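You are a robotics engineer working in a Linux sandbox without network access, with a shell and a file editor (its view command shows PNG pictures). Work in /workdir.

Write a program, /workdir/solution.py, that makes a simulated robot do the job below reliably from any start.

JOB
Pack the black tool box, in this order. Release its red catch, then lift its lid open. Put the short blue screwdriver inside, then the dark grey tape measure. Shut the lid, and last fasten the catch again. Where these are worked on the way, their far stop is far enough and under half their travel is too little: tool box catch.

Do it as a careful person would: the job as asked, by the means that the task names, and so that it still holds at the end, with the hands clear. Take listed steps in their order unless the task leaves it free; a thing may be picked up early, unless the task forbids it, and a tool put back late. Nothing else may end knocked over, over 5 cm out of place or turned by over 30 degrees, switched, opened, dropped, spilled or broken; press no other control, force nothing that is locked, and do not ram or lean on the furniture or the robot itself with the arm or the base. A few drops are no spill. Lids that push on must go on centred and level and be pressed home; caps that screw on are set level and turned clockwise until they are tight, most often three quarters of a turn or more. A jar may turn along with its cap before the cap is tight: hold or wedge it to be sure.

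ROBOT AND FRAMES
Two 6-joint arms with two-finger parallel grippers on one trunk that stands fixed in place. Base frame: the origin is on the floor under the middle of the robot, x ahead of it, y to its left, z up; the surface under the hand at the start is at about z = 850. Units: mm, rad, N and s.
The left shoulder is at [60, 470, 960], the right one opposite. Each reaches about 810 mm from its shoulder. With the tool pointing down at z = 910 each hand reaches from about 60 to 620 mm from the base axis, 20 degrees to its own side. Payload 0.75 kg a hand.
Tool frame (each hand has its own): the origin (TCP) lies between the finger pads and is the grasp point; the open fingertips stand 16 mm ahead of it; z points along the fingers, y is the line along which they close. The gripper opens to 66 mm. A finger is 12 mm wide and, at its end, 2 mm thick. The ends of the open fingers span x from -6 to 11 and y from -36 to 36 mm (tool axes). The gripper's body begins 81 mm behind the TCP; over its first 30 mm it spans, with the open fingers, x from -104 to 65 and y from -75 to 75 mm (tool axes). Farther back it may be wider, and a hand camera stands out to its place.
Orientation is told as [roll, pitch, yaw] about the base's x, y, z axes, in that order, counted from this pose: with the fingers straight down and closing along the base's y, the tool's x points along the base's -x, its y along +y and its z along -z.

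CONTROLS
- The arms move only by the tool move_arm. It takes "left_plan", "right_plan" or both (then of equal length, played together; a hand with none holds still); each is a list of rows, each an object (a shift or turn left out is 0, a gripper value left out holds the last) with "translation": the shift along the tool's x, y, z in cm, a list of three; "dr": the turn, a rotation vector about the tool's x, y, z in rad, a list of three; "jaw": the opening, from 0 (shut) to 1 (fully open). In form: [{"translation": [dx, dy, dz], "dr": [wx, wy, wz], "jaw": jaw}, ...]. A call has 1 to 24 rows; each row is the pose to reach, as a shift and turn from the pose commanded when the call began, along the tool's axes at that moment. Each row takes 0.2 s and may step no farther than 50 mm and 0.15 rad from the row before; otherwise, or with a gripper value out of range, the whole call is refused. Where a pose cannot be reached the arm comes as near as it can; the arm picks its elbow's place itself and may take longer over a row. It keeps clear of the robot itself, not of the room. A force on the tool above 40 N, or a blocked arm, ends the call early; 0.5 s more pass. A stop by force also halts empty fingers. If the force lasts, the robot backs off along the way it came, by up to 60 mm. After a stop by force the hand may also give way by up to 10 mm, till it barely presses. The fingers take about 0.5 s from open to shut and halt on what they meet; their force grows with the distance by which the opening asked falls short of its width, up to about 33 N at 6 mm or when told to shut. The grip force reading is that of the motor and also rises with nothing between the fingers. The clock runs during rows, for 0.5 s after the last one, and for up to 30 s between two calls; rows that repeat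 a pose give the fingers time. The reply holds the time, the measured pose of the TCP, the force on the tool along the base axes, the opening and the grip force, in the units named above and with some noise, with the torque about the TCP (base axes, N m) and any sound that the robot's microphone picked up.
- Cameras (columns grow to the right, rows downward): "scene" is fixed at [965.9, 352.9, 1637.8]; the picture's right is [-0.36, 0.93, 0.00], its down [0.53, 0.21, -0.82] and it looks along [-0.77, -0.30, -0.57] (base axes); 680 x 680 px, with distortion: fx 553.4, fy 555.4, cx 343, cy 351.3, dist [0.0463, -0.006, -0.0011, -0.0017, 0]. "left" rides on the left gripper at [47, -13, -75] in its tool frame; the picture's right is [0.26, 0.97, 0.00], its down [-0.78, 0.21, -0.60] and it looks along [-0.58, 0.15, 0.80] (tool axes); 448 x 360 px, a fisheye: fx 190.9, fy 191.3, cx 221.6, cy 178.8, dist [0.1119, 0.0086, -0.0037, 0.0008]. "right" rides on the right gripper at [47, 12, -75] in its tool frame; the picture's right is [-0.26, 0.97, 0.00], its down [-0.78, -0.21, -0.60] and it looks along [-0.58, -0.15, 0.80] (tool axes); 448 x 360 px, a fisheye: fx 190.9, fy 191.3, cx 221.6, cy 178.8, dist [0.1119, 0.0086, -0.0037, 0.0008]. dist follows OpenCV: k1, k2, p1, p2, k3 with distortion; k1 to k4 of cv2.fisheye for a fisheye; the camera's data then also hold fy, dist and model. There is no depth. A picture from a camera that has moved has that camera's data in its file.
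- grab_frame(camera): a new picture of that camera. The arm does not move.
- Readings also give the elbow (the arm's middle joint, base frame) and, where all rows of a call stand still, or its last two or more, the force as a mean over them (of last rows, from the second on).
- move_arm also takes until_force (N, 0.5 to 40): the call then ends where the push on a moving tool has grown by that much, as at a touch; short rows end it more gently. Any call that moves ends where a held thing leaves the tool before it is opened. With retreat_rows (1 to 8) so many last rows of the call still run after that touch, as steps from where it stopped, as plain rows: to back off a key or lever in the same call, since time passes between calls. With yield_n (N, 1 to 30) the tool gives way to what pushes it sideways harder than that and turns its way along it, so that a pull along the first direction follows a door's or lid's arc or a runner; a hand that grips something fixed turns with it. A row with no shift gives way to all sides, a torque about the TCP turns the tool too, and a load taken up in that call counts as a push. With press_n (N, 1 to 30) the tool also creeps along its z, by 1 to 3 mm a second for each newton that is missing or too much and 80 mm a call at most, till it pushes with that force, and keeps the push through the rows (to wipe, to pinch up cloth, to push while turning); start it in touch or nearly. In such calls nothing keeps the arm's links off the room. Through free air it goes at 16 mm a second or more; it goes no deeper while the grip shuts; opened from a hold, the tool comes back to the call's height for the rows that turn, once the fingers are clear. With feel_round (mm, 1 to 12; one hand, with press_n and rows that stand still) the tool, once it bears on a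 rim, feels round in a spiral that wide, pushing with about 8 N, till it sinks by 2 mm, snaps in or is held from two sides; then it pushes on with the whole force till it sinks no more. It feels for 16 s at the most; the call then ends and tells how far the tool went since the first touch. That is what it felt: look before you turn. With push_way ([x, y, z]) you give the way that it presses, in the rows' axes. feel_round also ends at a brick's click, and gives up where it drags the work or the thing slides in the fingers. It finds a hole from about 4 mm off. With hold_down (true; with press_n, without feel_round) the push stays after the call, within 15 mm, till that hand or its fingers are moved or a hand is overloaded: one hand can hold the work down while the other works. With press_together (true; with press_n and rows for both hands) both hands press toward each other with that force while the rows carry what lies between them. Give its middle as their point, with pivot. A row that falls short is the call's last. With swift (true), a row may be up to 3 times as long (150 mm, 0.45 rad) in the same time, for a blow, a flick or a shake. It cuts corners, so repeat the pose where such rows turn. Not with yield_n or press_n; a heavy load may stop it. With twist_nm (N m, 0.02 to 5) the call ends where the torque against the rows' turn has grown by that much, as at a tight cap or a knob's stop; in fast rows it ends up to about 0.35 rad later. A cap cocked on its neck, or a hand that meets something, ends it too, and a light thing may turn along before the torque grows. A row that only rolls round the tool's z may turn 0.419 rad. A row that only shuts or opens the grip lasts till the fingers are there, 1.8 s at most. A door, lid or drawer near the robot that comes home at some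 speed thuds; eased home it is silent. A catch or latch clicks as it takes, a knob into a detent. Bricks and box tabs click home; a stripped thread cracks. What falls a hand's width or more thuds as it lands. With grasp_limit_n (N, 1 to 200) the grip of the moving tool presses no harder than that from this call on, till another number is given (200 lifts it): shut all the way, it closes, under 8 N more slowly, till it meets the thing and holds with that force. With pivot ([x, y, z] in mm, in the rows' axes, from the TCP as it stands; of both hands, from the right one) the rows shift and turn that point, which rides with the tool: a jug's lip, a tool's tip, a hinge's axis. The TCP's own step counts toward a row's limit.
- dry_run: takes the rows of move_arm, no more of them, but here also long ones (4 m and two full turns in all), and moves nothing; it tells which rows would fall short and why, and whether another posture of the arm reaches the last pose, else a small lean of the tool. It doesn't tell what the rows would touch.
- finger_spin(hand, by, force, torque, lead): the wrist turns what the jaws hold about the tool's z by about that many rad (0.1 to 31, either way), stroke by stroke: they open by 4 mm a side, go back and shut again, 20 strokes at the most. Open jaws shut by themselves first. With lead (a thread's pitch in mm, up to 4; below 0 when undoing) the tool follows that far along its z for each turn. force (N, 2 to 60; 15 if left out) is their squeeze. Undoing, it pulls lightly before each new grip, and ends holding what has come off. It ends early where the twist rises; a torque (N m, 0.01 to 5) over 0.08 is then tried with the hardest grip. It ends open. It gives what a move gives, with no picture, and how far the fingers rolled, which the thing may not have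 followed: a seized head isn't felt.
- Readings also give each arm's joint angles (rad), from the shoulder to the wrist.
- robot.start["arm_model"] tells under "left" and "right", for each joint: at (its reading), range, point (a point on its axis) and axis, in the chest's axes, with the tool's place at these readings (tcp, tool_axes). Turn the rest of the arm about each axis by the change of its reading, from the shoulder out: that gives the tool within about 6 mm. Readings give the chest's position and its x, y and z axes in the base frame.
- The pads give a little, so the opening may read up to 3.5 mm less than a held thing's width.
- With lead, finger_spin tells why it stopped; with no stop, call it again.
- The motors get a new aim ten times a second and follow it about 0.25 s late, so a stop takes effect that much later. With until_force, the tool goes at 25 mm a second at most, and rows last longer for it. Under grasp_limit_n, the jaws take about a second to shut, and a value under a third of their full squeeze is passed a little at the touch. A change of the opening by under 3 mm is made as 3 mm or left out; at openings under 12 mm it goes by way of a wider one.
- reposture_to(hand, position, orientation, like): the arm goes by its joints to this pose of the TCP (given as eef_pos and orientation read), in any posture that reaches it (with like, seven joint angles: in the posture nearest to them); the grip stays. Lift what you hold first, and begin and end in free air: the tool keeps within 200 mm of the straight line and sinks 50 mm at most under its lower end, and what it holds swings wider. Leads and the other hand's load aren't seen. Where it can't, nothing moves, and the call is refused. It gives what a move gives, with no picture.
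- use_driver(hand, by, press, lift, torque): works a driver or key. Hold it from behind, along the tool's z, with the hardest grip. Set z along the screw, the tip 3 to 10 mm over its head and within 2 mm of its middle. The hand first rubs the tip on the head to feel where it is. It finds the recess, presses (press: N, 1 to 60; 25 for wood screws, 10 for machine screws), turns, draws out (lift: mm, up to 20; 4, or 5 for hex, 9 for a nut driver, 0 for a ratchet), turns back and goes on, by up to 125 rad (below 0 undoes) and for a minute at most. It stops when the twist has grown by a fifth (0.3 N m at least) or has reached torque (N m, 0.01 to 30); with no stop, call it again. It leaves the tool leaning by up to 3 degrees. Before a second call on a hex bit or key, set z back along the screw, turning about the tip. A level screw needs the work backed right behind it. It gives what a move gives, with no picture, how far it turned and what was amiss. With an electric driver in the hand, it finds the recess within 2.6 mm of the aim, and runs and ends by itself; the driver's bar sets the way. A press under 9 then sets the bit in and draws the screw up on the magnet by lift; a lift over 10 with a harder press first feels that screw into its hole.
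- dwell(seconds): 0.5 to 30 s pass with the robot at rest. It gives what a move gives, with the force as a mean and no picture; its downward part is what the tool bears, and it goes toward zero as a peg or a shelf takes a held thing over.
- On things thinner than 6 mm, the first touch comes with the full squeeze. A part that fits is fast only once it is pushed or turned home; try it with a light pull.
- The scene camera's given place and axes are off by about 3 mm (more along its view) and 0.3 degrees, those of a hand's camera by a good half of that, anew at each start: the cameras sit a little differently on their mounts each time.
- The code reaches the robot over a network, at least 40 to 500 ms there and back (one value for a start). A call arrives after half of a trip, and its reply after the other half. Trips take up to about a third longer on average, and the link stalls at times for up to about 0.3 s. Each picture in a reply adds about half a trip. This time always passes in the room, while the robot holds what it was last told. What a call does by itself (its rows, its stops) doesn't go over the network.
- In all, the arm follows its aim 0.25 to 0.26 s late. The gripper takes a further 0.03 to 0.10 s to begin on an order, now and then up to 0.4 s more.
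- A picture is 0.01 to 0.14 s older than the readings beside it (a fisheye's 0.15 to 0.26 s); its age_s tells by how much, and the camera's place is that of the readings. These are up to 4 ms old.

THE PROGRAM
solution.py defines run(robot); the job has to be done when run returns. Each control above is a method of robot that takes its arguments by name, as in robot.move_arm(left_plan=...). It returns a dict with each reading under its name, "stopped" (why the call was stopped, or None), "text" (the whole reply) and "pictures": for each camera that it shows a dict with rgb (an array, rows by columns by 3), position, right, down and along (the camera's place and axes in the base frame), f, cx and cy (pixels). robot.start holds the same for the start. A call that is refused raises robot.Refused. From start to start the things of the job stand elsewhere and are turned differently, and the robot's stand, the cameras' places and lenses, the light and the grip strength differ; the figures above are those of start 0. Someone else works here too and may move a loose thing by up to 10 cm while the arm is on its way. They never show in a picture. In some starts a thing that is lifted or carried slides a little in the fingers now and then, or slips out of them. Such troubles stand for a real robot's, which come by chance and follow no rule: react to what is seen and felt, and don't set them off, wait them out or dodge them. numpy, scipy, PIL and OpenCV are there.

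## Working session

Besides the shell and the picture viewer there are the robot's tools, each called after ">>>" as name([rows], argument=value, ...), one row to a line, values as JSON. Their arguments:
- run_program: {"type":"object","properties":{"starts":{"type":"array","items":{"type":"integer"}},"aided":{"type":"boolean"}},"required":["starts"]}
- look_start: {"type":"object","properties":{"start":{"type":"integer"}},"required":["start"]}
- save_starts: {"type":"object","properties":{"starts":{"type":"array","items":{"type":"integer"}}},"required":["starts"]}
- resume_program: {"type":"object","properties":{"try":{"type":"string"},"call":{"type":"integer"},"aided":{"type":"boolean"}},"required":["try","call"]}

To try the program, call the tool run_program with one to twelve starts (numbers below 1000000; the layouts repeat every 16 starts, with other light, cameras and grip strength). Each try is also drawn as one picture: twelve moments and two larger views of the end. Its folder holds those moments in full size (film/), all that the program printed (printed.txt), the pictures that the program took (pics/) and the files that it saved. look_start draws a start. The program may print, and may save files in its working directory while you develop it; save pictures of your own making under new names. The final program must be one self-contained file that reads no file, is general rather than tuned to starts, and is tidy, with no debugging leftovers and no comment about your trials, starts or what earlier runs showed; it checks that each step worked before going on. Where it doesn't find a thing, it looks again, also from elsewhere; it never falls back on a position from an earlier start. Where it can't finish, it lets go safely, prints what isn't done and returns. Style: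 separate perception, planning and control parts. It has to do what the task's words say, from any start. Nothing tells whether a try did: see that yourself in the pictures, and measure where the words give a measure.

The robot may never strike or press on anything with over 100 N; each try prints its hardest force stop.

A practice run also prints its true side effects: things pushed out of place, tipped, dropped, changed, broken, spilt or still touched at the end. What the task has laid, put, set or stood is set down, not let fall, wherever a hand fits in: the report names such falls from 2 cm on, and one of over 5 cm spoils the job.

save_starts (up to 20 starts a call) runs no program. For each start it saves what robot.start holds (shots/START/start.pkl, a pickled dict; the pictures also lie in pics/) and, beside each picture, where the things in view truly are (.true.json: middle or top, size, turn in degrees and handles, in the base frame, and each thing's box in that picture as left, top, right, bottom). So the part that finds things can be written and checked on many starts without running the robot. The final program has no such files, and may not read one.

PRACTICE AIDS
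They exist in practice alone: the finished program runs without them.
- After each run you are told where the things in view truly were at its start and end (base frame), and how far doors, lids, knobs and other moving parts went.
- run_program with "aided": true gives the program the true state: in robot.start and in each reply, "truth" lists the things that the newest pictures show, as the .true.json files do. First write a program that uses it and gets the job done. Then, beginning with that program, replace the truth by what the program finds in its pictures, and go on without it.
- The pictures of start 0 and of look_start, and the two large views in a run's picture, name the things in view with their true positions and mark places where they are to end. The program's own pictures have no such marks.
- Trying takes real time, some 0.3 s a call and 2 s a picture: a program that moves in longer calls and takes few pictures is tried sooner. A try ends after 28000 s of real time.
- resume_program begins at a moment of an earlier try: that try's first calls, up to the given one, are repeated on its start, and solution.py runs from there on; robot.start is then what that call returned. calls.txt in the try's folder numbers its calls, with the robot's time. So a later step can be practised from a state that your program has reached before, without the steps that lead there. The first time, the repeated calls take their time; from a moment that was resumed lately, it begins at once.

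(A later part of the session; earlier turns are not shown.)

```bash
cd /workdir; cat dev/p2c_things.py dev/p3a_planning.py dev/p3b_strokes.py
```

```text
# ======================================================================================
# Perception: the loose things and the catch, by laying painted models over the picture
# ======================================================================================

Part = namedtuple("Part", "points paint")
Shape = namedtuple("Shape", "parts width grips grip_costs")
Item = namedtuple("Item", "name hand colour patch shapes")
Sighting = namedtuple("Sighting", "frame shape quality visible")


def ring(count=12):
    angles = np.arange(count) * 2 * np.pi / count
    return np.stack([np.cos(angles), np.sin(angles)], 1)


def turned_part(profile, height, paint):
    """A body of revolution round a level axis along x, from its (x, radius) profile."""
    return Part(np.array([[x, r * c, height + r * s] for x, r in profile for c, s in ring()]), paint)


def slab_part(outline, faces, paint):
    """An upright slab from its (x, z) outline and the y of its two faces."""
    return Part(np.array([[x, y, z] for x, z in outline for y in faces]), paint)


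def choices(*ranges):
    """Every combination of the values, as one flat array for each range."""
    return [grid.ravel() for grid in np.meshgrid(*ranges, indexing="ij")]


def screwdriver():
    """Its frame lies on the ground under the handle's thickest part, with x toward the tip."""
    axis = 16.5
    parts = [turned_part([(-20, 7), (-17, 13), (-12, 16.5)], axis, "blue"),
             turned_part([(-12, 16.7), (8, 16.7), (21, 13)], axis, "rubber"),
             turned_part([(21, 12.5), (33, 12.5)], axis, "blue"), turned_part([(60, 2.5), (73, 2)], axis, "tip")]
    roll, pitch, flip = choices(rad([0, -12, 12, -24, 24]), rad([0, -20, 20]), [0, np.pi])
    grips = pose(turn(X, roll) @ turn(Y, pitch) @ turn(Z, flip) @ DOWN, [0, 0, axis])
    grips[:, :3, 3] -= grips[:, :3, 2] * (4.5 + 17 * np.abs(roll))[:, None]
    costs = (roll / rad(14)) ** 2 + (pitch / rad(25)) ** 2
    return Item("screwdriver", "left", "blue", 1200, [Shape(parts, 33.0, grips, costs)])


def tape_measure():
    """Its frame lies on the ground under its middle; it stands on edge or lies on either face."""
    outline = np.vstack([ring(20) * 33.5 + [-2, 33.5], [[35, 0], [35, 22], [-16, 0]]])
    label = ring() * 24 + [-2, 33.5]
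    parts = [slab_part(outline, (-14.5, 14.5), "olive"), slab_part(label, (-16, -15), "bright"),
             slab_part(label, (15, 16), "bright"), slab_part([(12, 66), (15, 68), (29, 54), (27, 51)], (-8, 8), "bright")]
    pitch, height, flip = choices(rad([0, -15, 15, -30, 30]), [42, 52], [0, np.pi])
    grips = pose(turn(Y, pitch) @ turn(Z, flip) @ DOWN, height[:, None] * Z)
    shapes = [Shape(parts, 32.0, grips, (pitch / rad(25)) ** 2 + (height - 42) / 20)]
    for side in (1, -1):
        laid = pose(turn(X, side * np.pi / 2), [0, side * 33.5, 16])
        along, flip = choices([-14], [0, np.pi])
        grips = pose(turn(Z, flip) @ DOWN, along[:, None] * X + 21 * Z)
        shapes.append(Shape([Part(place(laid, part.points), part.paint) for part in parts], 61.0, grips, 0 * along))
    return Item("tape measure", "right", "olive", 8000, shapes)


def shape_points(shape):
    return np.vstack([part.points for part in shape.parts])


class Canvas:
    """Scores painted models against one view: each paint earns where the picture bears it out."""

    def __init__(self, view, camera, colour, hidden=None):
        self.view, self.to_camera, seen = view, inverse(camera), view.colours
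        own, dark = seen[colour], seen["dark"]
        gains = {"none": (0, 0 * own), "surround": (0, -own), colour: (1, 2 * own - 1), "bright": (0.2, 0.2 - own),
                 "rubber": (0.3, 0.6 * dark - 0.3 - own), "tip": (0.5, dark - ndimage.uniform_filter(dark, 15))}
        self.usable = view.usable > 0 if hidden is None else (view.usable > 0) & ~hidden
        self.index = {paint: k for k, paint in enumerate(gains)}
        self.most = np.array([most for most, _ in gains.values()])
        self.gains = np.stack([gain * self.usable for _, gain in gains.values()], -1)

    def score(self, parts, frame):
        """What the model earns, the most that its visible part could earn, and the most of the whole."""
        seen = [place(self.to_camera @ frame, part.points) for part in parts]
        hulls = np.split(self.view.project(np.vstack(seen)), np.cumsum([len(points) for points in seen])[:-1])
        border = 4 * self.view.lens["f"] / np.linalg.norm(seen[0].mean(0))
        low, high = np.floor(np.vstack(hulls).min(0) - border).astype(int), np.ceil(np.vstack(hulls).max(0) + border).astype(int)
        first, last = np.maximum(low, 0), np.minimum(high, self.usable.shape[::-1])
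        if (last <= first).any() or (high - low).max() > 500:
            return 0.0, 0.0, 1.0
        paints = np.zeros((high - low)[::-1], np.uint8)
        hulls = [cv2.convexHull(np.round((hull - low) * 16).astype(np.int32)) for hull in hulls]
        cv2.polylines(paints, hulls, True, self.index["surround"], int(2 * border) + 1, shift=4)
        for k in np.argsort([-np.linalg.norm(points.mean(0)) for points in seen]):
            cv2.fillConvexPoly(paints, hulls[k], self.index[parts[k].paint], shift=4)
        window = np.s_[first[1]:last[1], first[0]:last[0]]
        inside = paints[first[1] - low[1]:last[1] - low[1], first[0] - low[0]:last[0] - low[0]]
        earned = np.take_along_axis(self.gains[window], inside[..., None], 2).sum()
        return earned, self.most[inside][self.usable[window]].sum(), self.most[paints].sum()


def ground_frame(x, y, yaw):
    return pose(turn(Z, yaw), [x, y, BENCH_Z])


def climb(score, start):
    """Pattern search over x, y and yaw."""
    best, value, steps = start, score(start), np.diag([6, 6, rad(10)])
    for _ in range(40):
        tried = [best + step for step in (*steps, *-steps)]
        values = [score(t) for t in tried]
        if max(values) > value:
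            best, value = tried[np.argmax(values)], max(values)
        elif steps[0, 0] < 1:
            break
        else:
            steps = steps / 2
    return value, best


def hidden_by_box(world, view, height):
    """The pixels whose sight lines meet the box or an arm before they sink to a height."""
    rows, cols = np.indices(view.usable.shape)[:, ::4, ::4]
    points = world.on_level(view, np.stack([cols, rows], -1) + 1.5, BENCH_Z + height)
    blocks = [*box_walls(world.box()), box_block(BOX_RIM, BOX_TOP, world.box() @ lid_turn(world.lid)), *view.screens]
    hidden = np.any([block.hides(world.camera(view)[:3, 3], points) for block in blocks], 0)
    return hidden.repeat(4, 0).repeat(4, 1)[:view.usable.shape[0], :view.usable.shape[1]]


def sightings(world, view, item):
    """Every place on the bench or in the box where the item's model fits the view, the best first."""
    camera, height = world.camera(view), shape_points(item.shapes[0])[:, 2].max() / 2
    canvas = Canvas(view, camera, item.colour, hidden_by_box(world, view, height))
    labels, count = ndimage.label((view.colours[item.colour] > 0.5) & canvas.usable)
    found = []
    for label in 1 + np.flatnonzero(np.bincount(labels.ravel())[1:] > 8):
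        pixels = np.argwhere(labels == label)[:, ::-1]
        spot = world.on_level(view, pixels.mean(0), BENCH_Z + height)
        distance = np.linalg.norm(spot - camera[:3, 3])
        area = len(pixels) * (distance / view.lens["f"]) ** 2
        steep = camera[2, 3] - spot[2] > 0.45 * distance
        if not (steep and item.patch / 25 < area < item.patch and 120 < spot[0] < 700 and abs(spot[1]) < 750):
            continue
        for shape in item.shapes:
            def score(at):
                return canvas.score(shape.parts, ground_frame(*at))[0]

            anchors = [part.points.mean(0) for part in shape.parts if part.paint == item.colour]
            starts = [np.r_[(spot - turn(Z, yaw) @ anchor)[:2], yaw] for anchor in anchors for yaw in rad(np.arange(0, 360, 20))]
            at = max((climb(score, start) for start in sorted(starts, key=score)[-3:]), key=lambda c: c[0])[1]
            earned, visible, whole = canvas.score(shape.parts, ground_frame(*at))
            found.append(Sighting(ground_frame(*at), shape, earned / max(visible, 1), visible / whole))
    return sorted((s for s in found if s.quality > 0.3 and s.visible > 0.45), key=lambda s: -s.quality * s.visible)


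def nearest(found, earlier, within):
    """The best of the sightings that lie near an earlier one."""
    return next((s for s in found if apart(s.frame, earlier.frame)[0] < within), None)


def catch_angle(world, view):
    """The catch's angle by its red tab; None if the view doesn't show it."""
    canvas, tab = Canvas(view, world.camera(view), "red"), [Part(Block(TAB_LOW, TAB_HIGH).corners(), "red")]
    angles = np.arange(-rad(8), CATCH_STOP + rad(8), rad(1))
    scores = np.array([canvas.score(tab, world.box() @ catch_turn(angle)) for angle in angles])
    best = scores[:, 0].argmax()
    earned, visible, whole = scores[best]
    return angles[best] if earned > 0.3 * visible and visible > 0.4 * whole else None


# ======================================================================================
# Planning: what the arms can reach, and ways between postures
# ======================================================================================

FULL_GAP = 66.0
MAST = Block([-250, -45, BENCH_Z], [-150, 55, 1700])
BENCH = Block([-500, -1500, 0], [1500, 1500, BENCH_Z])
BENCH_THINGS = Block([180, -1500, 0], [1500, 1500, BENCH_Z + 45])
BOX_AREA = Block([150, -380, BENCH_Z], [650, 380, BENCH_Z + 200])
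BACK_CORNERS = [Block([690, side * 330, BENCH_Z], [1200, side * 1200, 1500]) for side in (1, -1)]


def hand_blocks(hand, frame=np.eye(4)):
    """The gripper's body in the tool frame: rail, motor, bracket, fisheye and wrist."""
    y = -12 if hand == "left" else 12
    return [Block(low, high, frame) for low, high in (
        ([-35, -76, -107], [30, 76, -80]), ([-60, -22, -142], [20, 22, -107]), ([-112, -24, -146], [-58, 24, -100]),
        ([30, y - 11, -98], [65, y + 11, -74]), ([-42, -42, -215], [42, 42, -142]))]


def surface_points(block, spacing=18):
    grid = np.stack(np.meshgrid(*[np.linspace(-h, h, int(2 * h / spacing) + 2) for h in block.half]), -1).reshape(-1, 3)
    return place(block.frame, grid[np.isclose(np.abs(grid), block.half).any(1)])


BODY_POINTS = {hand: np.vstack([surface_points(block) for block in hand_blocks(hand)]) for hand in HANDS}


# Balls that cover the arm: share of the way from the elbow to the shoulder and to the wrist, side offset, radius.
LINK_BALLS = np.array([(t, 0, 0, 35) for t in (0.3, 0.4, 0.5, 0.6)] + [(0.2, 0, 0, 45), (0, -0.17, 0, 50)]
                      + [(0, t, side, 21) for t in (-0.08, 0, 0.08, 0.16) for side in (-31, 0, 31)]
                      + [(0, t, 0, 23) for t in np.arange(0.24, 0.67, 0.06)]
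                      + [(0, t, 0, 43) for t in (0.75, 0.87)] + [(0, 1, 0, 34)])


def finger_points(gap):
    rings = np.concatenate([finger_outline(gap, side).reshape(-1, 4, 3) for side in (1, -1)], 1)
    return np.concatenate([np.linspace(a, b, 4) for a, b in zip(rings, rings[1:])]).reshape(-1, 3)


def arm_blocks(kinematics, q):
    """An arm at rest, as an obstacle for the other."""
    elbow, wrist, tool = kinematics.links(q)
    blocks = hand_blocks(kinematics.hand, tool) + [Block([-25, -60, -80], [30, 60, 16], tool),
                                                   Block([-75, -75, -110], [75, 75, 30], shift(kinematics.shoulder))]
    for a, b in ((kinematics.shoulder, elbow), (elbow, wrist)):
        frame = pose(aimed(b - a, np.cross(b - a, Z) + 1e-6 * X), a)
        blocks.append(Block([-50, -40, -60], [50, 40, np.linalg.norm(b - a) + 20], frame))
    return blocks


def box_obstacles(box, lid, floor=True):
    """The box's walls and floor, and its lid with the handle."""
    top = box @ lid_turn(lid)
    r, end = HANDLE_RADIUS, HANDLE_HALF_LENGTH + HANDLE_RADIUS
    return box_walls(box) + [box_block(0, BOX_WALL, box)] * floor + [
        box_block(BOX_RIM, BOX_TOP, top), Block([-r, -end, BOX_TOP], [r, end, HANDLE_Z + r], top)]


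def catch_obstacle(box):
    return Block([BOX_HALF_DEPTH, -60, 75], [TAB_HIGH[0], 16, BOX_TOP], box)


Station = namedtuple("Station", "poses cost obstacles")
Stroke = namedtuple("Stroke", "cost hand postures")


class Planner:
    """Tests postures of one arm and finds clear ways between them. Postures are true joint angles."""

    def __init__(self, kinematics, world):
        self.kinematics, self.world, self.hand = kinematics, world, kinematics.hand

    def ease(self, q):
        """The least angle left to a joint's stop, a straight elbow or a straight wrist; below 0 is out of reach."""
        read = q - self.world.offsets(self.hand)
        low = np.maximum(self.kinematics.low + rad(3), rad([-150, -90, 28, -160, 16, -180]))
        high = np.minimum(self.kinematics.high - rad(3), rad([150, 90, 160, 160, 180, 180]))
        return np.nan_to_num(np.minimum(read - low, high - read).min(-1), nan=-np.pi)

    def clearance(self, q, obstacles, gap=FULL_GAP, load=()):
        """The room left round the arm in each posture. gap None leaves the fingers out;
        load holds points of a carried thing, in the tool frame."""
        elbow, wrist, tool = self.kinematics.links(np.atleast_2d(q))
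        own = np.vstack([BODY_POINTS[self.hand], np.reshape(load, (-1, 3))] + ([] if gap is None else [finger_points(gap)]))
        across = unit(np.cross(Z, wrist - self.kinematics.shoulder))
        upper, fore, sideways, radius = LINK_BALLS.T[:, :, None]
        balls = (elbow[:, None] + upper * (self.kinematics.shoulder - elbow)[:, None]
                 + fore * (wrist - elbow)[:, None] + sideways * across[:, None])
        points = np.concatenate([own @ np.swapaxes(tool[:, :3, :3], 1, 2) + tool[:, None, :3, 3], balls], 1)
        radius = np.r_[np.zeros(len(own)), radius[:, 0]]
        return np.min([(block.distance(points) - radius).min(1) for block in obstacles], 0)

    def strain(self, q, obstacles, gap=FULL_GAP, load=(), room=14.0):
        """A cost for each posture that grows near the arm's limits and near obstacles."""
        ease, cost = self.ease(q), np.full(len(q), np.inf)
        reached = ease > 0
        if reached.any():
            tight = np.maximum(1 - self.clearance(q[reached], obstacles, gap, load) / room, 0)
            cost[reached] = 3 * np.maximum(1 - ease[reached] / rad(20), 0) ** 2 + np.where(tight < 0.8, 8 * tight ** 2, np.inf)
        return cost

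    def stroke(self, stations, gap=FULL_GAP, load=(), room=14.0, near=None, stiffness=1.0):
        """Picks one tool pose at each station so that the whole is cheap and smooth,
        beginning near a posture if one is given."""
        chains, totals = np.reshape([] if near is None else near, (1, -1 if near is not None else 0, 6)), np.zeros(1)
        for station in stations:
            q = self.kinematics.posture(station.poses)
            cost = station.cost + self.strain(q, station.obstacles, gap, load, room)
            q, cost = q[np.isfinite(cost)], cost[np.isfinite(cost)]
            if len(q) == 0:
                return Stroke(np.inf, self.hand, None)
            steps = np.zeros((1, len(q)))
            if chains.shape[1]:
                steps = (((q - chains[:, -1, None]) / rad(12)) ** 2).sum(-1) * (stiffness if station is stations[0] else 1)
            best = (totals[:, None] + steps).argmin(0)
            totals = totals[best] + steps[best, np.arange(len(q))] + cost
            chains = np.concatenate([chains[best], q[:, None]], 1)
        return Stroke(totals.min() / len(stations), self.hand, chains[totals.argmin(), -len(stations):])

    def way(self, start, goal, obstacles, gap=FULL_GAP, load=()):
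        """Postures from start to goal with good room round the arm, or as much as the two ends have."""
        ends = self.clearance([start, goal], obstacles, gap, load)
        tips = self.kinematics.tool([start, goal])[:, :3, 3]
        for room, slack in ((30, 3), (15, 6)):
            def clear(a, b):
                q = np.linspace(a, b, int(np.abs((b - a) * [600, 600, 400, 250, 250, 150]).max() / 15) + 2)
                from_ends = np.linalg.norm(self.kinematics.tool(q)[:, None, :3, 3] - tips, axis=2)
                need = np.minimum(room, (ends - slack + 0.15 * np.maximum(from_ends - 30, 0)).min(1))
                return all((self.clearance(q[k::4], obstacles, gap, load) >= need[k::4]).all()
                           for k in range(min(4, len(q))))

            route = [start, goal] if clear(start, goal) else self._search(start, goal, clear)
            if route:
                return self._tightened(route, clear)[1:]
        raise Trouble(f"no clear way for the {self.hand} arm")

    def _search(self, start, goal, clear):
        """Grows a tree of clear moves from either end until the two can be joined."""
        rng, trees = np.random.default_rng(0), ([[start]], [[goal]])
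        for attempt in range(400):
            mine, theirs = trees[attempt % 2], trees[1 - attempt % 2]
            branch = mine[rng.integers(len(mine))]
            step = rng.normal(size=6) * rad([18, 14, 16, 18, 18, 18]) + rad([0, -8, -6, 0, 4, 0])
            via = branch[-1] + rng.uniform(0.3, 1) * (step + rng.uniform(0, 0.4) * (theirs[0][0] - branch[-1]))
            if self.ease(via) > 0 and clear(via, branch[-1]):
                mine.append(branch + [via])
                for twig in sorted(theirs, key=lambda b: np.abs(b[-1] - via).sum())[:2]:
                    if clear(via, twig[-1]):
                        route = mine[-1] + twig[::-1]
                        return route[::-1] if attempt % 2 else route
        return None

    @staticmethod
    def _tightened(route, clear):
        """Drops the corners of a way that aren't needed and draws the others in."""
        for _ in range(4):
            for k in range(len(route) - 2, 0, -1):
                before, after = route[k - 1], route[k + 1]
                nearer = 0.7 * route[k] + 0.15 * (before + after)
                if clear(before, after):
                    del route[k]
                elif clear(before, nearer) and clear(nearer, after):
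                    route[k] = nearer
        return route


# ======================================================================================
# Planning: strokes on the catch and the lid
# ======================================================================================

CATCH_GAP, HANDLE_GAP, FORK_GAP, FINGER_TIP = 44.0, 40.0, 56.0, 16.0
HANDOVER = rad(22)
SIGHTING_POSES = [([0, 260, 290], [0, 0, -60]), ([-110, 60, 260], [0, 0, -30]), ([-130, 30, 230], [-30, -20, 0]),
                  ([-60, 290, 260], [-20, 0, -70]), ([60, 320, 220], [-30, 0, -100])]
GRIP_PLAY, RELEASE_PLAY, HIGH_HOVER, LOW_HOVER = 22.0, 14.0, 120.0, 55.0


def catch_stations(box, start, end, obstacles):
    """One finger's inner face sweeps the tab from one angle to another and a little beyond.

    The hand slants toward the side that the tab swings to, and leans away from the box.
    """
    slant, lean, flip = choices(rad(np.arange(20, 61, 5)), rad(np.arange(-4, 57, 4)), [0, np.pi])
    axes = turn(X, slant) @ turn(Y, lean + np.pi) @ turn(Z, flip)
    cost = ((slant - rad(42)) / rad(20)) ** 2 + ((lean - rad(25)) / rad(30)) ** 2
    way = np.sign(end - start)
    to_tip = axes[:, :, 2] * FINGER_TIP + turn(X, slant) @ Y * way * CATCH_GAP / 2

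    def station(angle, off, back=0.0):
        skew = np.clip(way * (slant - angle), 0, 1)
        z = 119 - 7 * np.minimum(skew / rad(20), 1)
        y = (TAB_HIGH if way > 0 else TAB_LOW)[1] + way * (off + np.minimum((TAB_HIGH[2] - z) * np.tan(skew), 18))
        tip = place(catch_turn(angle), np.stack([np.full_like(y, 125), y, z], 1))
        return Station(box @ pose(axes, tip - to_tip - back * axes[:, :, 2]), cost, obstacles)

    return ([station(start, 10, 35), station(start, 10)] + [station(angle, 0) for angle in np.linspace(start, end, 6)]
            + [station(end, -5), station(end, 8), station(end, 8, 35)])


def end_of(box, hand):
    """The sign of the box's y at the end that is nearer to a hand."""
    return np.sign(box[1, 1]) * side_of(hand)


def lid_stations(box, grips, cost, angles, fixtures, back):
    """The hand comes up to the lid, goes round with it, and draws back."""
    def station(angle, back=0.0):
        obstacles = fixtures + box_obstacles(box, angle)[:-1]
        return Station(box @ lid_turn(angle) @ grips @ shift(0, 0, -back), cost, obstacles)

    steps = np.linspace(*angles, int(abs(angles[1] - angles[0]) / rad(11)) + 2)
    return [station(steps[0], back)] + [station(angle) for angle in steps] + [station(steps[-1], back)]


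def handle_stations(box, hand, angles, fixtures):
    """The fingers pinch the handle's bar, which may roll between them as the lid swings."""
    end = end_of(box, hand)
    roll, lean, flip = choices(rad(np.arange(-50, 31, 10)), rad(np.arange(0, 51, 10)), [np.pi / 2, -np.pi / 2])
    grips = pose(turn(-Y, roll) @ turn(-X, end * lean + np.pi) @ turn(Z, flip), [0, end * 20, HANDLE_Z])
    cost = ((roll + rad(15)) / rad(40)) ** 2 + (lean / rad(50)) ** 2
    return lid_stations(box, grips, cost, angles, fixtures, 50)


def fork_stations(box, hand, angles, fixtures):
    """The open fingers lie over and under the lid's edge near a front corner, and it rests on one of them."""
    end = end_of(box, hand)
    swivel, tilt, flip = choices(rad(np.arange(-30, 91, 10)), rad([-14, -7, 0, 7, 14]), [np.pi / 2, -np.pi / 2])
    axes = turn(Z, -end * swivel) @ turn(X, end * np.pi / 2 + tilt) @ turn(Z, flip + np.pi / 2)
    grips = pose(axes, [55, end * 155, (BOX_RIM + BOX_TOP) / 2]) @ shift(0, 0, -33)
    cost = (tilt / rad(12)) ** 2 + (swivel / rad(90)) ** 2
    return lid_stations(box, grips, cost, angles, fixtures, 65)


def look_station(point, distance, obstacles):
    """The hand points at a spot from above."""
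    bearing, tilt, yaw = choices(rad(np.arange(0, 360, 45)), rad([0, 12, 25]), rad(np.arange(0, 360, 30)))
    poses = pose(turn(Z, bearing) @ turn(Y, tilt) @ turn(Z, yaw - bearing) @ DOWN, point) @ shift(0, 0, -distance)
    return Station(poses, (tilt / rad(20)) ** 2, obstacles)


def pick_stations(grip, obstacles):
    """Along the fingers to a grip, and then straight up."""
    poses = [grip @ shift(0, 0, -back) for back in (HIGH_HOVER, LOW_HOVER, 0)] + [shift(0, 0, 70) @ grip]
    return [Station(T[None], 0, obstacles) for T in poses]


def stow_stations(box, hand, grip, obstacles):
    """Straight down into the hand's own half of the open box, till the thing it holds meets the floor."""
    yaw, x, y = choices(rad(np.arange(0, 360, 15)), [-30, -10, 10, 30, 50], [60, 90, 120, 150])
    spots = box @ pose(turn(Z, yaw), np.stack([x, end_of(box, hand) * y, 0 * x], 1)) @ grip
    return [Station(shift(0, 0, z) @ spots, ((y - 105) / 80) ** 2, obstacles) for z in (BOX_RIM + 40, 80, BOX_WALL + 2)]


def bounding_block(shape, frame):
    points = shape_points(shape)
    return Block(points.min(0), points.max(0), frame)


def load_points(shape, grip):
    """A held thing's surface in the tool frame."""
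    return surface_points(bounding_block(shape, inverse(grip)), 25)


def in_box(box, sighting):
    x, y, _ = place(inverse(box), sighting.frame[:3, 3])
    return abs(x) < BOX_HALF_DEPTH and abs(y) < BOX_HALF_LENGTH
```

```bash
cd /workdir; cat dev/p4_control.py dev/p5_rig.py
```

```text
# ======================================================================================
# Control
# ======================================================================================

class Arm:
    """Moves one arm along true postures, making up for its joint offsets, sag and friction."""

    ROWS, ROW_MM, ROW_RAD = 24, 46.0, 0.138

    def __init__(self, link, kinematics, world):
        self.link, self.kinematics, self.world, self.hand = link, kinematics, world, kinematics.hand
        self.heading = np.zeros(6)
        self.anchor()

    def anchor(self):
        """Reckons the commanded pose afresh from the readings; the arm has to hang free."""
        self.command = self.kinematics.tool(self.read_q + self._lead(self.read_q))

    @property
    def read_q(self):
        return self.kinematics.read(self.link.reply)

    @property
    def q(self):
        return self.read_q + self.world.offsets(self.hand)

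    @property
    def tool(self):
        return self.kinematics.tool(self.q)

    @property
    def gap(self):
        return self.link.reply[self.hand + "_finger_gap"]

    def view(self, screens):
        picture = self.link.picture(self.hand)
        return View(self.hand, picture, screens, self.kinematics.tool(self.read_q), self.read_q, self.gap)

    def blocks(self):
        return arm_blocks(self.kinematics, self.q)

    def _lead(self, q):
        """How far the command has to lead the joints at this posture, going the way they head."""
        wrist = self.kinematics.links(q)[1] - self.kinematics.shoulder
        lever = np.hypot(wrist[0], wrist[1]) / 500
        sag = np.array([0, 0.35 - 1.75 * lever, -0.25, 0, -0.25, 0])
        friction = np.array([0.15, 0.15 + 0.85 * lever, 0.35, 0.15, 0.2, 0.15])
        return rad(sag + friction * self.heading)

    def _head(self, step):
        self.heading = np.clip(self.heading + step / rad(0.3), -1, 1)

    def _paced(self, postures, speed):
        """The way through the postures, one posture a row, easing in and out."""
        q = np.vstack([np.linspace(a, b, 12)[:-1] for a, b in zip(postures, postures[1:])] + [postures[-1]])
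        tools = self.kinematics.tool(q)
        mm = np.linalg.norm(np.diff(tools[:, :3, 3], axis=0), axis=1)
        angle = np.linalg.norm(rotvec(np.swapaxes(tools[:-1, :3, :3], 1, 2) @ tools[1:, :3, :3]), axis=1)
        done = np.r_[0, np.cumsum(np.max([mm, 300 * angle, 200 * np.abs(np.diff(q, axis=0)).max(1)], 0) + 1e-9)]
        pace = np.ones(int(done[-1] / speed) + 2)
        pace[[0, -1]] = 0.5
        at = np.cumsum(pace) / pace.sum() * done[-1]
        return np.transpose([np.interp(at, done, column) for column in q.T])

    def follow(self, postures, speed=36.0, gap=None, **options):
        """Goes through the postures at speed mm a row. False if the arm was stopped on the way."""
        before, aims = self.read_q, []
        for q in self._paced(np.vstack([self.q, *postures]), speed) - self.world.offsets(self.hand):
            self._head(q - before)
            aims.append(self.kinematics.tool(q + self._lead(q)))
            before = q
        return self._play(aims + aims[-1:], gap, options)

    def settle(self, goal, within=2.0, tries=4):
        """Trims the command until the arm rests in the posture; gives the distance left at the tool."""
        target = self.kinematics.tool(goal)
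        for _ in range(tries):
            distance, angle = apart(self.tool, target)
            if distance < within and angle < rad(1.5):
                break
            step, before = np.clip(goal - self.q, -0.04, 0.04), self._lead(self.read_q)
            self._head(np.where(np.abs(step) > rad(0.15), 2 * step, 0))
            q = self.kinematics.posture(self.command) + step + 0.8 * (self._lead(self.read_q) - before)
            if np.isnan(q).any() or not self._play([self.kinematics.tool(q)] * 2, None, {}):
                break
        return apart(self.tool, target)[0]

    def push_home(self, goal):
        """Trims toward a posture that lies just beyond a stop, for as long as the hand still gains way."""
        left = self.settle(goal, tries=0)
        for _ in range(3):
            before, left = left, self.settle(goal, tries=1)
            if before - left < 2:
                break

    def set_gap(self, gap, rows=3, **options):
        self._play([self.command] * rows, gap, options)

    def _play(self, aims, gap, options):
        poses = [self.command]
        for aim in aims:
            distance, angle = apart(poses[-1], aim)
            poses += line(poses[-1], aim, 25) if distance > self.ROW_MM or angle > self.ROW_RAD else [aim]
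        for part in np.array_split(poses[1:], -(-(len(poses) - 1) // self.ROWS)):
            jaw = {} if gap is None else {"jaw": float(np.clip(gap / FULL_GAP, 0, 1))}
            rows = [{"translation": (step[:3, 3] / 10).tolist(), "dr": rotvec(step[:3, :3]).tolist(), **jaw}
                    for step in inverse(self.command) @ part]
            reply = self.link.call("move_arm", **{self.hand + "_plan": rows}, **options)
            self.command = part[-1]
            if reply["stopped"] or "out of reach" in reply["text"]:
                self.heading = np.zeros(6)
                self.anchor()
                return False
        return True


class Link:
    """The line to the robot; keeps the newest readings."""

    def __init__(self, robot):
        self.robot, self.reply = robot, robot.start

    def call(self, name, **arguments):
        try:
            self.reply = getattr(self.robot, name)(**arguments)
        except self.robot.Refused as refusal:
            raise Trouble(f"the robot refused a move: {refusal}") from None
        return self.reply

    def picture(self, camera):
        return self.robot.grab_frame(camera=camera)["pictures"][camera]


class Rig:
    """Both arms and the cameras, with what is known of the scene."""

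    def __init__(self, robot):
        self.link = Link(robot)
        kinematics = {hand: Kinematics(hand, robot.start) for hand in HANDS}
        self.world = World(kinematics)
        self.arms = {hand: Arm(self.link, kinematics[hand], self.world) for hand in HANDS}
        self.planners = {hand: Planner(kinematics[hand], self.world) for hand in HANDS}
        self.box_found = False

    def fixtures(self, hand):
        """What a hand has to keep clear of, the bench and the box aside."""
        return [MAST, *BACK_CORNERS, *self.arms[other(hand)].blocks()]

    def obstacles(self, hand, low=False):
        """What a hand has to keep clear of on its way; low lets it go among the things on the bench."""
        box = self.world.box()
        of_box = box_obstacles(box, self.world.lid) + [catch_obstacle(box)] if self.box_found else [BOX_AREA]
        return self.fixtures(hand) + of_box + [BENCH] + [BENCH_THINGS] * (not low)

    def travel(self, hand, goal, gap=None, load=(), low=False):
        """Takes an arm to a posture by a clear way."""
        arm = self.arms[hand]
        if not arm.follow(self.planners[hand].way(arm.q, goal, self.obstacles(hand, low), load=load), gap=gap):
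            raise Trouble(f"the {hand} arm was stopped on its way")
        arm.anchor()

    def park(self, hand, swing=0.0):
        """Holds a hand high at its own side."""
        arm = self.arms[hand]
        goal = rad([side_of(hand) * swing, -17, 83, 0, 114, 0])
        if np.abs(goal - arm.q).max() > rad(6):
            self.travel(hand, goal)

    def withdraw(self, hand):
        """Draws a hand back along its fingers, as far as the arm allows."""
        arm = self.arms[hand]
        postures = arm.kinematics.posture(np.array([arm.tool @ shift(0, 0, -back) for back in range(10, 71, 10)]))
        postures = postures[np.cumprod(self.planners[hand].ease(postures) > -rad(2)) > 0]
        if len(postures):
            arm.follow(postures, 12)

    def scene_view(self):
        return View("scene", self.link.picture("scene"), [block for arm in self.arms.values() for block in arm.blocks()])

    def hand_view(self, hand):
        return self.arms[hand].view(self.arms[other(hand)].blocks())

    def align(self, view):
        """Refines the box's place and the arm's offsets by a hand's view; False if the box isn't as expected."""
        self.world.loosen(World.OFFSETS[view.name], rad(0.25))
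        fit = self.world.fit([view])
        if fit is None or fit.share < 0.55 or fit.surprise > 6:
            return False
        self.world.accept(fit)
        return True

    def look_down(self, hand, point, distance):
        """A hand's view of a spot on the bench; None if the arm can't get there."""
        station = look_station([*point[:2], BENCH_Z], distance, self.obstacles(hand))
        stroke = self.planners[hand].stroke([station], room=40, near=self.arms[hand].q, stiffness=0.03)
        if stroke.postures is None:
            return None
        self.travel(hand, stroke.postures[0], gap=FULL_GAP)
        return self.hand_view(hand)

    def overviews(self):
        """Views in which to search for the box, each from another place or with the arms elsewhere."""
        for swing in (0, 50):
            for hand in HANDS:
                self.park(hand, swing)
            yield self.scene_view()
        for hand in HANDS:
            for x in (230, 480):
                view = self.look_down(hand, [x, 0], 330)
                if view:
                    yield view
            self.park(hand)

    def find_box(self, lids):
        """Finds the box afresh, with its lid at one of the given angles, and has each hand sight it."""
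        world = self.world
        for view in self.overviews():
            fits = []
            for lid in lids:
                world.assume(World.LID_ANGLE, lid, 1e-4)
                fits.append(world.find_box(view))
            fit = max(filter(None, fits), key=lambda fit: fit.score, default=None)
            if fit and fit.share > 0.6 and fit.score > 35:
                world.accept(fit)
                self.box_found = True
                if all(self._sight_box(hand) for hand in HANDS):
                    return
        raise Trouble("the tool box can't be found")

    def _sight_box(self, hand):
        """Looks at the box in several postures, which shows how far the arm's readings are off."""
        self.park(other(hand))
        box, side, good = self.world.box(), side_of(hand), 0
        frame = box @ pose(turn(Z, 0 if box[0, 0] > 0 else np.pi))
        for (x, y, z), (roll, pitch, yaw) in SIGHTING_POSES:
            axes = Rotation.from_euler("xyz", [side * roll, pitch, side * yaw], degrees=True).as_matrix() @ DOWN
            q = self.arms[hand].kinematics.posture(frame @ pose(axes, [x, side * y, z]))
            if good < 3 and np.isfinite(self.planners[hand].strain(q[None], self.obstacles(hand), room=100)[0]):
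                self.travel(hand, q, gap=FULL_GAP)
                good += self.align(self.hand_view(hand))
        self.park(hand)
        return good > 0

    def take_up(self, hand, stations, gap):
        """Begins a stroke: goes to its first station, sights the box from there, and enters the second.

        stations is called for the stations as the newest estimate has them. Gives the postures from the second on.
        """
        arm, near = self.arms[hand], None
        for looks in range(4):
            stroke = self.planners[hand].stroke(stations(), gap, near=near)
            if stroke.postures is None:
                raise Trouble(f"the {hand} arm can't reach its work")
            if looks and apart(arm.tool, arm.kinematics.tool(stroke.postures[0]))[0] < 25:
                if arm.follow(stroke.postures[:2], 12) and arm.settle(stroke.postures[1]) < 6:
                    return stroke.postures[1:]
                break
            near = stroke.postures[0]
            self.travel(hand, near, gap)
            if not self.align(self.hand_view(hand)):
                raise Trouble("the box doesn't look as expected")
        raise Trouble(f"the {hand} hand didn't get to its place")

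    def box_nudged(self):
        self.world.loosen(World.BOX, [2.5, 2.5, 0, rad(0.7)])
```

```bash
cd /workdir; cat dev/p6_job.py dev/devutil.py dev/dbg.py
```

```text
# ======================================================================================
# The job
# ======================================================================================

class CatchWork:
    """Releases and fastens the catch."""

    def __init__(self, rig):
        self.rig, self.world = rig, rig.world

    def turn_to(self, goal):
        """Pushes the catch to one of its stops, until a picture shows it there."""
        for tolerance in rad([7, 7, 12]):
            hand = self._push(goal)
            if abs(self._measure(hand) - goal) < tolerance:
                self.world.assume(World.CATCH_ANGLE, goal, rad(1))
                return
        raise Trouble("the catch doesn't reach its stop")

    def _push(self, goal):
        rig = self.rig
        start = np.clip(self.world.catch + rad(-10 if goal else 10), 0, CATCH_STOP)

        def stations(hand):
            box = self.world.box()
            return catch_stations(box, start, goal, [MAST, BENCH, *BACK_CORNERS, *box_obstacles(box, 0)])

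        hand = min(HANDS, key=lambda hand: rig.planners[hand].stroke(stations(hand), CATCH_GAP).cost)
        rig.park(other(hand))
        arm, postures = rig.arms[hand], rig.take_up(hand, lambda: stations(hand), CATCH_GAP)
        if arm.follow(postures[1:-2], 7):
            arm.push_home(postures[-3])
            arm.follow(postures[-2:], 12)
        else:
            rig.withdraw(hand)
        rig.box_nudged()
        return hand

    def _measure(self, hand):
        view = self.rig.hand_view(hand)
        angle = catch_angle(self.world, view)
        if angle is None:
            self.rig.park(hand)
            angle = catch_angle(self.world, self.rig.scene_view())
            if angle is None:
                raise Trouble("the catch isn't to be seen")
        self.world.assume(World.CATCH_ANGLE, np.clip(angle, 0, CATCH_STOP), rad(5))
        self.rig.align(view)
        return np.clip(self.world.catch, 0, CATCH_STOP)


class LidWork:
    """Opens and shuts the lid, which falls when let go. The handle is out of reach on much of its way,
    so one hand works the lowest part by the handle and the other carries the lid's edge through the rest."""

    def __init__(self, rig):
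        self.rig, self.world = rig, rig.world

    def open(self):
        if self.world.lid > LID_STOP / 2:
            return
        lifter, carrier = self._share()
        self.rig.park(carrier)
        self._swing_handle(lifter, self._take_handle(lifter, HANDOVER))
        try:
            postures = self._take_edge(carrier, LID_STOP)
        except Trouble:
            self.rig.withdraw(carrier)
            self._lower_handle(lifter)
            raise
        self.rig.arms[carrier].follow([self._swung(carrier, rad(4))], 6)
        self._let_go(lifter)
        self.rig.park(lifter)
        self._swing_edge(carrier, postures[1:-1])
        self.rig.arms[carrier].follow(postures[-1:], 15)
        self._confirm(carrier, LID_STOP)

    def shut(self):
        if self.world.lid < LID_STOP / 2:
            return
        lifter, carrier = self._share()
        self.rig.park(lifter)
        postures = self._take_edge(carrier, HANDOVER)
        self._swing_edge(carrier, postures[1:-1])
        self.world.assume(World.LID_ANGLE, HANDOVER - rad(5), rad(2))
        try:
            self._take_handle(lifter, 0)
            self._swing_handle(lifter, [self._swung(lifter, rad(4))])
        except Trouble:
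            self.rig.withdraw(lifter)
            self.rig.park(lifter)
            self._swing_edge(carrier, postures[-2::-1])
            self.world.assume(World.LID_ANGLE, LID_STOP, rad(1))
            raise
        self.rig.arms[carrier].follow(postures[-1:], 15)
        self._lower_handle(lifter)
        self._confirm(lifter, 0)

    def _share(self):
        """The hand for the handle and the hand for the edge."""
        box, fixtures, planners = self.world.box(), [MAST, BENCH_THINGS, *BACK_CORNERS], self.rig.planners

        def cost(lifter):
            lift = planners[lifter].stroke(handle_stations(box, lifter, (0, HANDOVER), fixtures), HANDLE_GAP)
            carry = planners[other(lifter)].stroke(fork_stations(box, other(lifter), (HANDOVER, LID_STOP), fixtures), FORK_GAP)
            return lift.cost + carry.cost

        lifter = min(HANDS, key=cost)
        return lifter, other(lifter)

    def _swung(self, hand, angle):
        """The posture in which a hand has gone round the hinge by an angle."""
        arm, box = self.rig.arms[hand], self.world.box()
        q = arm.kinematics.posture(box @ lid_turn(angle) @ inverse(box) @ arm.tool)
        return arm.q if np.isnan(q).any() else q

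    def _take_edge(self, hand, goal):
        fixtures = self.rig.fixtures(hand) + [BENCH]
        return self.rig.take_up(hand, lambda: fork_stations(self.world.box(), hand, (self.world.lid, goal), fixtures), FORK_GAP)

    def _swing_edge(self, hand, postures):
        arm = self.rig.arms[hand]
        if not arm.follow(postures, 12):
            raise Trouble("the lid doesn't follow")
        arm.settle(postures[-1], within=5, tries=2)
        self.rig.box_nudged()

    def _take_handle(self, hand, goal):
        fixtures, arm = self.rig.fixtures(hand), self.rig.arms[hand]
        postures = self.rig.take_up(hand, lambda: handle_stations(self.world.box(), hand, (self.world.lid, goal), fixtures), HANDLE_GAP)
        arm.set_gap(0)
        self._check_handle(hand)
        return postures[1:-1]

    def _check_handle(self, hand):
        if not HANDLE_RADIUS < self.rig.arms[hand].gap < 3 * HANDLE_RADIUS:
            self.rig.arms[hand].set_gap(HANDLE_GAP)
            raise Trouble("the handle isn't between the fingers")

    def _swing_handle(self, hand, postures):
        """Moves the hand that holds the handle, and reckons the lid's angle from where it gets to."""
        arm, box = self.rig.arms[hand], self.world.box()
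        if arm.follow(postures, 7):
            arm.settle(postures[-1], within=4, tries=3)
        x, _, z = place(inverse(box), arm.tool[:3, 3]) - LID_HINGE
        angle = np.arctan2(z, x) - np.arctan2(HANDLE_Z - LID_HINGE[2], -LID_HINGE[0])
        self.world.assume(World.LID_ANGLE, max(angle, 0), rad(2))
        self.rig.box_nudged()
        self._check_handle(hand)

    def _lower_handle(self, hand):
        steps = np.linspace(0, -self.world.lid - rad(1), 5)[1:]
        self._swing_handle(hand, [self._swung(hand, step) for step in steps])
        self._let_go(hand)

    def _let_go(self, hand):
        self.rig.arms[hand].set_gap(HANDLE_GAP)
        self.rig.withdraw(hand)

    def _confirm(self, hand, angle):
        self.world.assume(World.LID_ANGLE, angle, 1e-4)
        if not self.rig.align(self.rig.hand_view(hand)):
            raise Trouble("the lid isn't where it should be")


class Stowing:
    """Finds a loose thing, picks it up and sets it down in the open box."""

    def __init__(self, rig):
        self.rig, self.world = rig, rig.world
        self.stowed = []

    def stow(self, item):
        last_place = None
        for _ in range(6):
            sighting = self._find(item, last_place)
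            last_place = sighting.frame[:3, 3]
            held = self._pick(item, sighting)
            if held is None:
                continue
            hand, shape, grip = held
            if self._put(hand, shape, grip):
                sighting = self._find(item, self.rig.arms[hand].tool[:3, 3], self.rig.hand_view(hand))
                if in_box(self.world.box(), sighting):
                    self.stowed.append(bounding_block(sighting.shape, sighting.frame))
                    self.rig.park(hand)
                    return
            last_place = self.rig.arms[hand].tool[:3, 3]
        raise Trouble(f"the {item.name} doesn't stay in the hand")

    def _views(self, item, last_place):
        """Views of where the thing was last, of the bench round the box, and into the box."""
        box = self.world.box()
        for hand in (item.hand, other(item.hand)):
            self.rig.park(other(hand))
            end = place(box, [0, end_of(box, hand) * BOX_HALF_LENGTH, 0])
            beside = [end + [x, side_of(hand) * y, 0] for x, y in
                      ((0, 150), (140, 120), (-110, 120), (50, 330), (0, -100), (210, -100), (-160, -100))]
            for point in ([] if last_place is None else [last_place]) + beside:
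                yield self.rig.look_down(hand, point, 270)
            self.rig.park(hand)
            yield self.rig.scene_view()

    def _find(self, item, last_place, view=None):
        for view in filter(None, chain([view], self._views(item, last_place))):
            for sighting in sightings(self.world, view, item):
                return sighting
        raise Trouble(f"the {item.name} can't be found")

    def _surroundings(self, hand):
        obstacles = box_obstacles(self.world.box(), self.world.lid, floor=False)
        return obstacles + [catch_obstacle(self.world.box())] + self.rig.fixtures(hand) + self.stowed

    def _stow_stroke(self, hand, shape, grip):
        stations = stow_stations(self.world.box(), hand, grip, self._surroundings(hand))
        return self.rig.planners[hand].stroke(stations, shape.width + RELEASE_PLAY, load_points(shape, grip), room=30,
                                              near=self.rig.arms[hand].q, stiffness=0.02)

    def _pick_stroke(self, hand, sighting, grip):
        stations = pick_stations(sighting.frame @ grip, self._surroundings(hand))
        return self.rig.planners[hand].stroke(stations, min(sighting.shape.width + GRIP_PLAY, FULL_GAP), room=14)

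    def _choose_grip(self, item, sighting):
        """The hand and the grip that serve best both for picking up and for setting down."""
        shape = sighting.shape
        for hand in (item.hand, other(item.hand)):
            costs = shape.grip_costs + [self._pick_stroke(hand, sighting, grip).cost for grip in shape.grips]
            best, least = None, np.inf
            for k in np.argsort(costs)[:10]:
                if costs[k] + 0.5 < least:
                    total = costs[k] + self._stow_stroke(hand, shape, shape.grips[k]).cost
                    best, least = (k, total) if total < least else (best, least)
            if best is not None:
                return hand, shape.grips[best]
        raise Trouble(f"the {item.name} lies where no hand can grip it")

    def _pick(self, item, sighting):
        """Closes in on the thing, looking again at each stage. Gives hand, shape and grip, or None if it got away."""
        rig, stage, grip = self.rig, 0, None
        for _ in range(8):
            if grip is None:
                hand, grip = self._choose_grip(item, sighting)
                arm, gap = rig.arms[hand], min(sighting.shape.width + GRIP_PLAY, FULL_GAP)
                rig.park(other(hand))
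            postures = self._pick_stroke(hand, sighting, grip).postures
            if postures is None:
                grip = None
                continue
            if stage == 2:
                break
            rig.travel(hand, postures[stage], gap, low=True)
            seen = nearest(sightings(self.world, rig.hand_view(hand), item), sighting, 160)
            if seen is None:
                return None
            distance, angle = apart(seen.frame, sighting.frame)
            if distance > 20 or angle > rad(25) or seen.shape is not sighting.shape:
                stage, grip = 0, None
            elif stage == 0 or (distance < 8 and seen.visible > 0.8):
                stage += 1
            sighting = seen
        else:
            return None
        if arm.follow(postures[1:3], 12):
            arm.settle(postures[2], tries=3)
            arm.set_gap(0, rows=4)
            grip = inverse(sighting.frame) @ arm.tool
            if self._holds(hand, sighting.shape) and arm.follow(postures[3:], 15) and self._holds(hand, sighting.shape):
                return hand, sighting.shape, grip
        arm.set_gap(gap)
        rig.withdraw(hand)
        return None

    def _holds(self, hand, shape):
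        return abs(self.rig.arms[hand].gap - shape.width) < 11

    def _put(self, hand, shape, grip):
        """Carries the thing over the rim and lets go of it on the box's floor. False if it slipped on the way."""
        arm, postures = self.rig.arms[hand], self._stow_stroke(hand, shape, grip).postures
        if postures is None:
            raise Trouble("no room is found in the box")
        try:
            self.rig.travel(hand, postures[0], load=load_points(shape, grip), low=True)
        except Trouble:
            if self._holds(hand, shape):
                raise
        if not self._holds(hand, shape):
            return False
        if arm.follow(postures[1:], 12):
            arm.settle(postures[-1], within=3, tries=2)
        held = self._holds(hand, shape)
        arm.set_gap(shape.width + RELEASE_PLAY)
        arm.follow(postures[-2::-1] if held else postures[:1], 20)
        return held


def run(robot):
    rig = Rig(robot)
    catch, lid, stowing = CatchWork(rig), LidWork(rig), Stowing(rig)
    steps = [("find the tool box", lambda: rig.find_box([0])),
             ("release the catch", lambda: catch.turn_to(CATCH_STOP)),
             ("open the lid", lid.open),
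             ("put the screwdriver in", lambda: stowing.stow(screwdriver())),
             ("put the tape measure in", lambda: stowing.stow(tape_measure())),
             ("shut the lid", lid.shut),
             ("fasten the catch", lambda: catch.turn_to(0))]
    for name, step in steps:
        step()
    for hand in HANDS:
        rig.park(hand)
import pickle, time, glob, json, sys
np.set_printoptions(suppress=True,linewidth=200)
deg=np.degrees
def truth_box(truth):
    t={x['name']:x for x in truth}
    c=np.array(t['tool box catch']['pivot']);l=np.array(t['tool box lid']['pivot'])
    u=c-l;u[2]=0;u/=np.linalg.norm(u);o=(c+l)/2+2*u
    return np.array([o[0],o[1],850,np.arctan2(u[1],u[0])])
def thing(truth,n):
    for x in truth or []:
        if x['name']==n: return x
    return {}
def read_tool(r,h): return pose(Rotation.from_euler('xyz',r[h+'_orientation']).as_matrix()@np.diag([-1.,1,-1]), r[h+'_eef_pos'])
def gam(v,s=1):
    im=(255*(v.rgb/255.)**0.7).astype(np.uint8)
    return im if s==1 else cv2.resize(im,None,fx=s,fy=s,interpolation=cv2.INTER_CUBIC)
def drawfit(w,v,state=None,s=1):
    state=w.state if state is None else state
    im=gam(v,s); m,p,n,(o,wt)=w._measure(v,state,4,True)
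    hit=(wt*np.exp(-.5*o**2)).max(1) if len(p) else []
    for a,h in zip(p,hit): cv2.circle(im,tuple(np.round((a+.5)*s-.5).astype(int)),1,(0,255,0) if h>.15 else (255,0,0),-1)
    return im
def sheet(ims,n,name='/workdir/tmp/a.png'):
    H=max(i.shape[0] for i in ims);W=max(i.shape[1] for i in ims)
    ims=[np.pad(i,((0,H-i.shape[0]),(0,W-i.shape[1]),(0,0))) for i in ims]
    while len(ims)%n: ims.append(np.zeros_like(ims[0]))
    cv2.imwrite(name,np.vstack([np.hstack(ims[i:i+n]) for i in range(0,len(ims),n)])[...,::-1])

LOG={'views':[],'calls':[]}
def note(*a):
    with open('notes.txt','a') as f: print(*a,file=f)
def tnow(reply,name):
    return thing(reply.get('truth'),name).get('now')
def instrument():
    call0=Link.call
    def call(self,name,**kw):
        r=call0(self,name,**kw)
        h='left' if 'left_plan' in kw else 'right'
        LOG['calls'].append((name,kw,{k:v for k,v in r.items() if k!='pictures'}))
        self.n=getattr(self,'n',0)+1
        snd=[l for l in r['text'].split('\n') if 'sound' in l.lower() or 'heard' in l.lower() or 'microph' in l.lower()]
        note(f"  c{self.n} {name} {h[0]} rows{len(kw.get(h+'_plan',[]))} t{r['clock']:.0f} pos{np.round(r[h+'_eef_pos']).tolist()} F{np.round(r[h+'_ft_force']).tolist()} gap{r[h+'_finger_gap']} g{r[h+'_grip_force']} stop={r['stopped']}",'OOR' if 'out of reach' in r['text'] else '',snd or '',tnow(r,'tool box catch'),tnow(r,'tool box lid'))
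        return r
    Link.call=call
    pic0=Link.picture
    def picture(self,c):
        self.n=getattr(self,'n',0)+1
        r=self.robot.grab_frame(camera=c); self.truth=r.get('truth')
        LOG['truth']=self.truth
        return r['pictures'][c]
    Link.picture=picture
    init0=View.__init__
    def init(self,name,picture,screens=(),tool=None,q=None,gap=None):
        init0(self,name,picture,screens,tool,q,gap)
        w=LOG.get('world')
        LOG['views'].append(dict(args=(name,picture,tool,q,gap),screens=[(b.frame,b.half) for b in screens],truth=LOG.get('truth'),state=None if w is None else w.state.copy(),spread=None if w is None else w.spread.copy()))
        note(f"  view {len(LOG['views'])-1} {name}")
    View.__init__=init
    winit=World.__init__
    def wi(self,k):
        winit(self,k); LOG['world']=self
    World.__init__=wi
    fit0=World.accept
def save_log(robot):
    pickle.dump(dict(views=LOG['views'],calls=LOG['calls'],start={k:v for k,v in robot.start.items()}),open('log.pkl','wb'))
def load_log(d):
    L=pickle.load(open(glob.glob(f'/workdir/runs/{d}*/log.pkl')[0],'rb')); st=L['start']
    K={h:Kinematics(h,st) for h in HANDS}
    def get(i):
        e=L['views'][i]; w=World(K); w.state,w.spread=e['state'].copy(),e['spread'].copy()
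        a=e['args']; return View(a[0],a[1],[Block(-h,h,f) for f,h in e.get('screens',[])],*a[2:]),w,e['truth']
    return L,get
def guarded(fn):
    def run(robot):
        instrument()
        try: fn(robot)
        except Exception:
            import traceback; traceback.print_exc(limit=-4,file=sys.stdout)
        save_log(robot)
    return run
from S import *
def wrap(cls,name,post=None):
    f=getattr(cls,name)
    def g(self,*a,**k):
        note(f'> {name}',*[x if isinstance(x,str) else (round(float(deg(x))) if np.isscalar(x) else getattr(x,'name','')) for x in a])
        r=f(self,*a,**k)
        if post: post(self,r,*a)
        return r
    setattr(cls,name,g)
def T(n): return thing(LOG.get('truth'),n)
for n in ('open','shut','_take_edge','_take_handle','_swing_edge','_lower_handle','_confirm'): wrap(LidWork,n)
wrap(LidWork,'_swing_handle',lambda s,r,*a: note('  lid est',deg(s.world.lid).round(1)))
wrap(CatchWork,'_push'); wrap(CatchWork,'_measure',lambda s,r,*a: note('  CATCH est',deg(r).round(1),'true',T('tool box catch').get('now')))
for n in ('stow','_pick','_put','_find'): wrap(Stowing,n)
wrap(Stowing,'_choose_grip',lambda s,r,*a: note('  grip',r[0],r[1][:3,2:].T.round(2).tolist()))
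wrap(Rig,'find_box')
_fit=World.fit
def fit(self,views,with_tab=True,tries=4000):
    f=_fit(self,views,with_tab,tries)
    if tries==4000:
        tb=truth_box(LOG['truth']) if T('tool box catch') and T('tool box lid') else None
        note('  FIT',f and np.round([f.share,f.score,f.surprise],2).tolist(),f and deg(f.state[4:6]).round(1).tolist(),'err',f and tb is not None and np.r_[f.state[:2]-tb[:2],deg((f.state[3]-tb[3]+np.pi)%(2*np.pi)-np.pi)].round(1).tolist())
    return f
World.fit=fit
_sightings=sightings
def sightings(world,view,item):
    r=_sightings(world,view,item); x=T('stubby screwdriver' if item.name[0]=='s' else 'tape measure')
    note('  SEE',item.name[:4],x.get('handles',[x.get('centre')])[0],x.get('yaw'),x.get('tilt'),[(s.frame[:2,3].round().tolist(),round(deg(np.arctan2(s.frame[1,0],s.frame[0,0]))),int(s.shape.width),round(float(s.quality),2),round(float(s.visible),2)) for s in r[:3]])
    return r
run=guarded(run)
```

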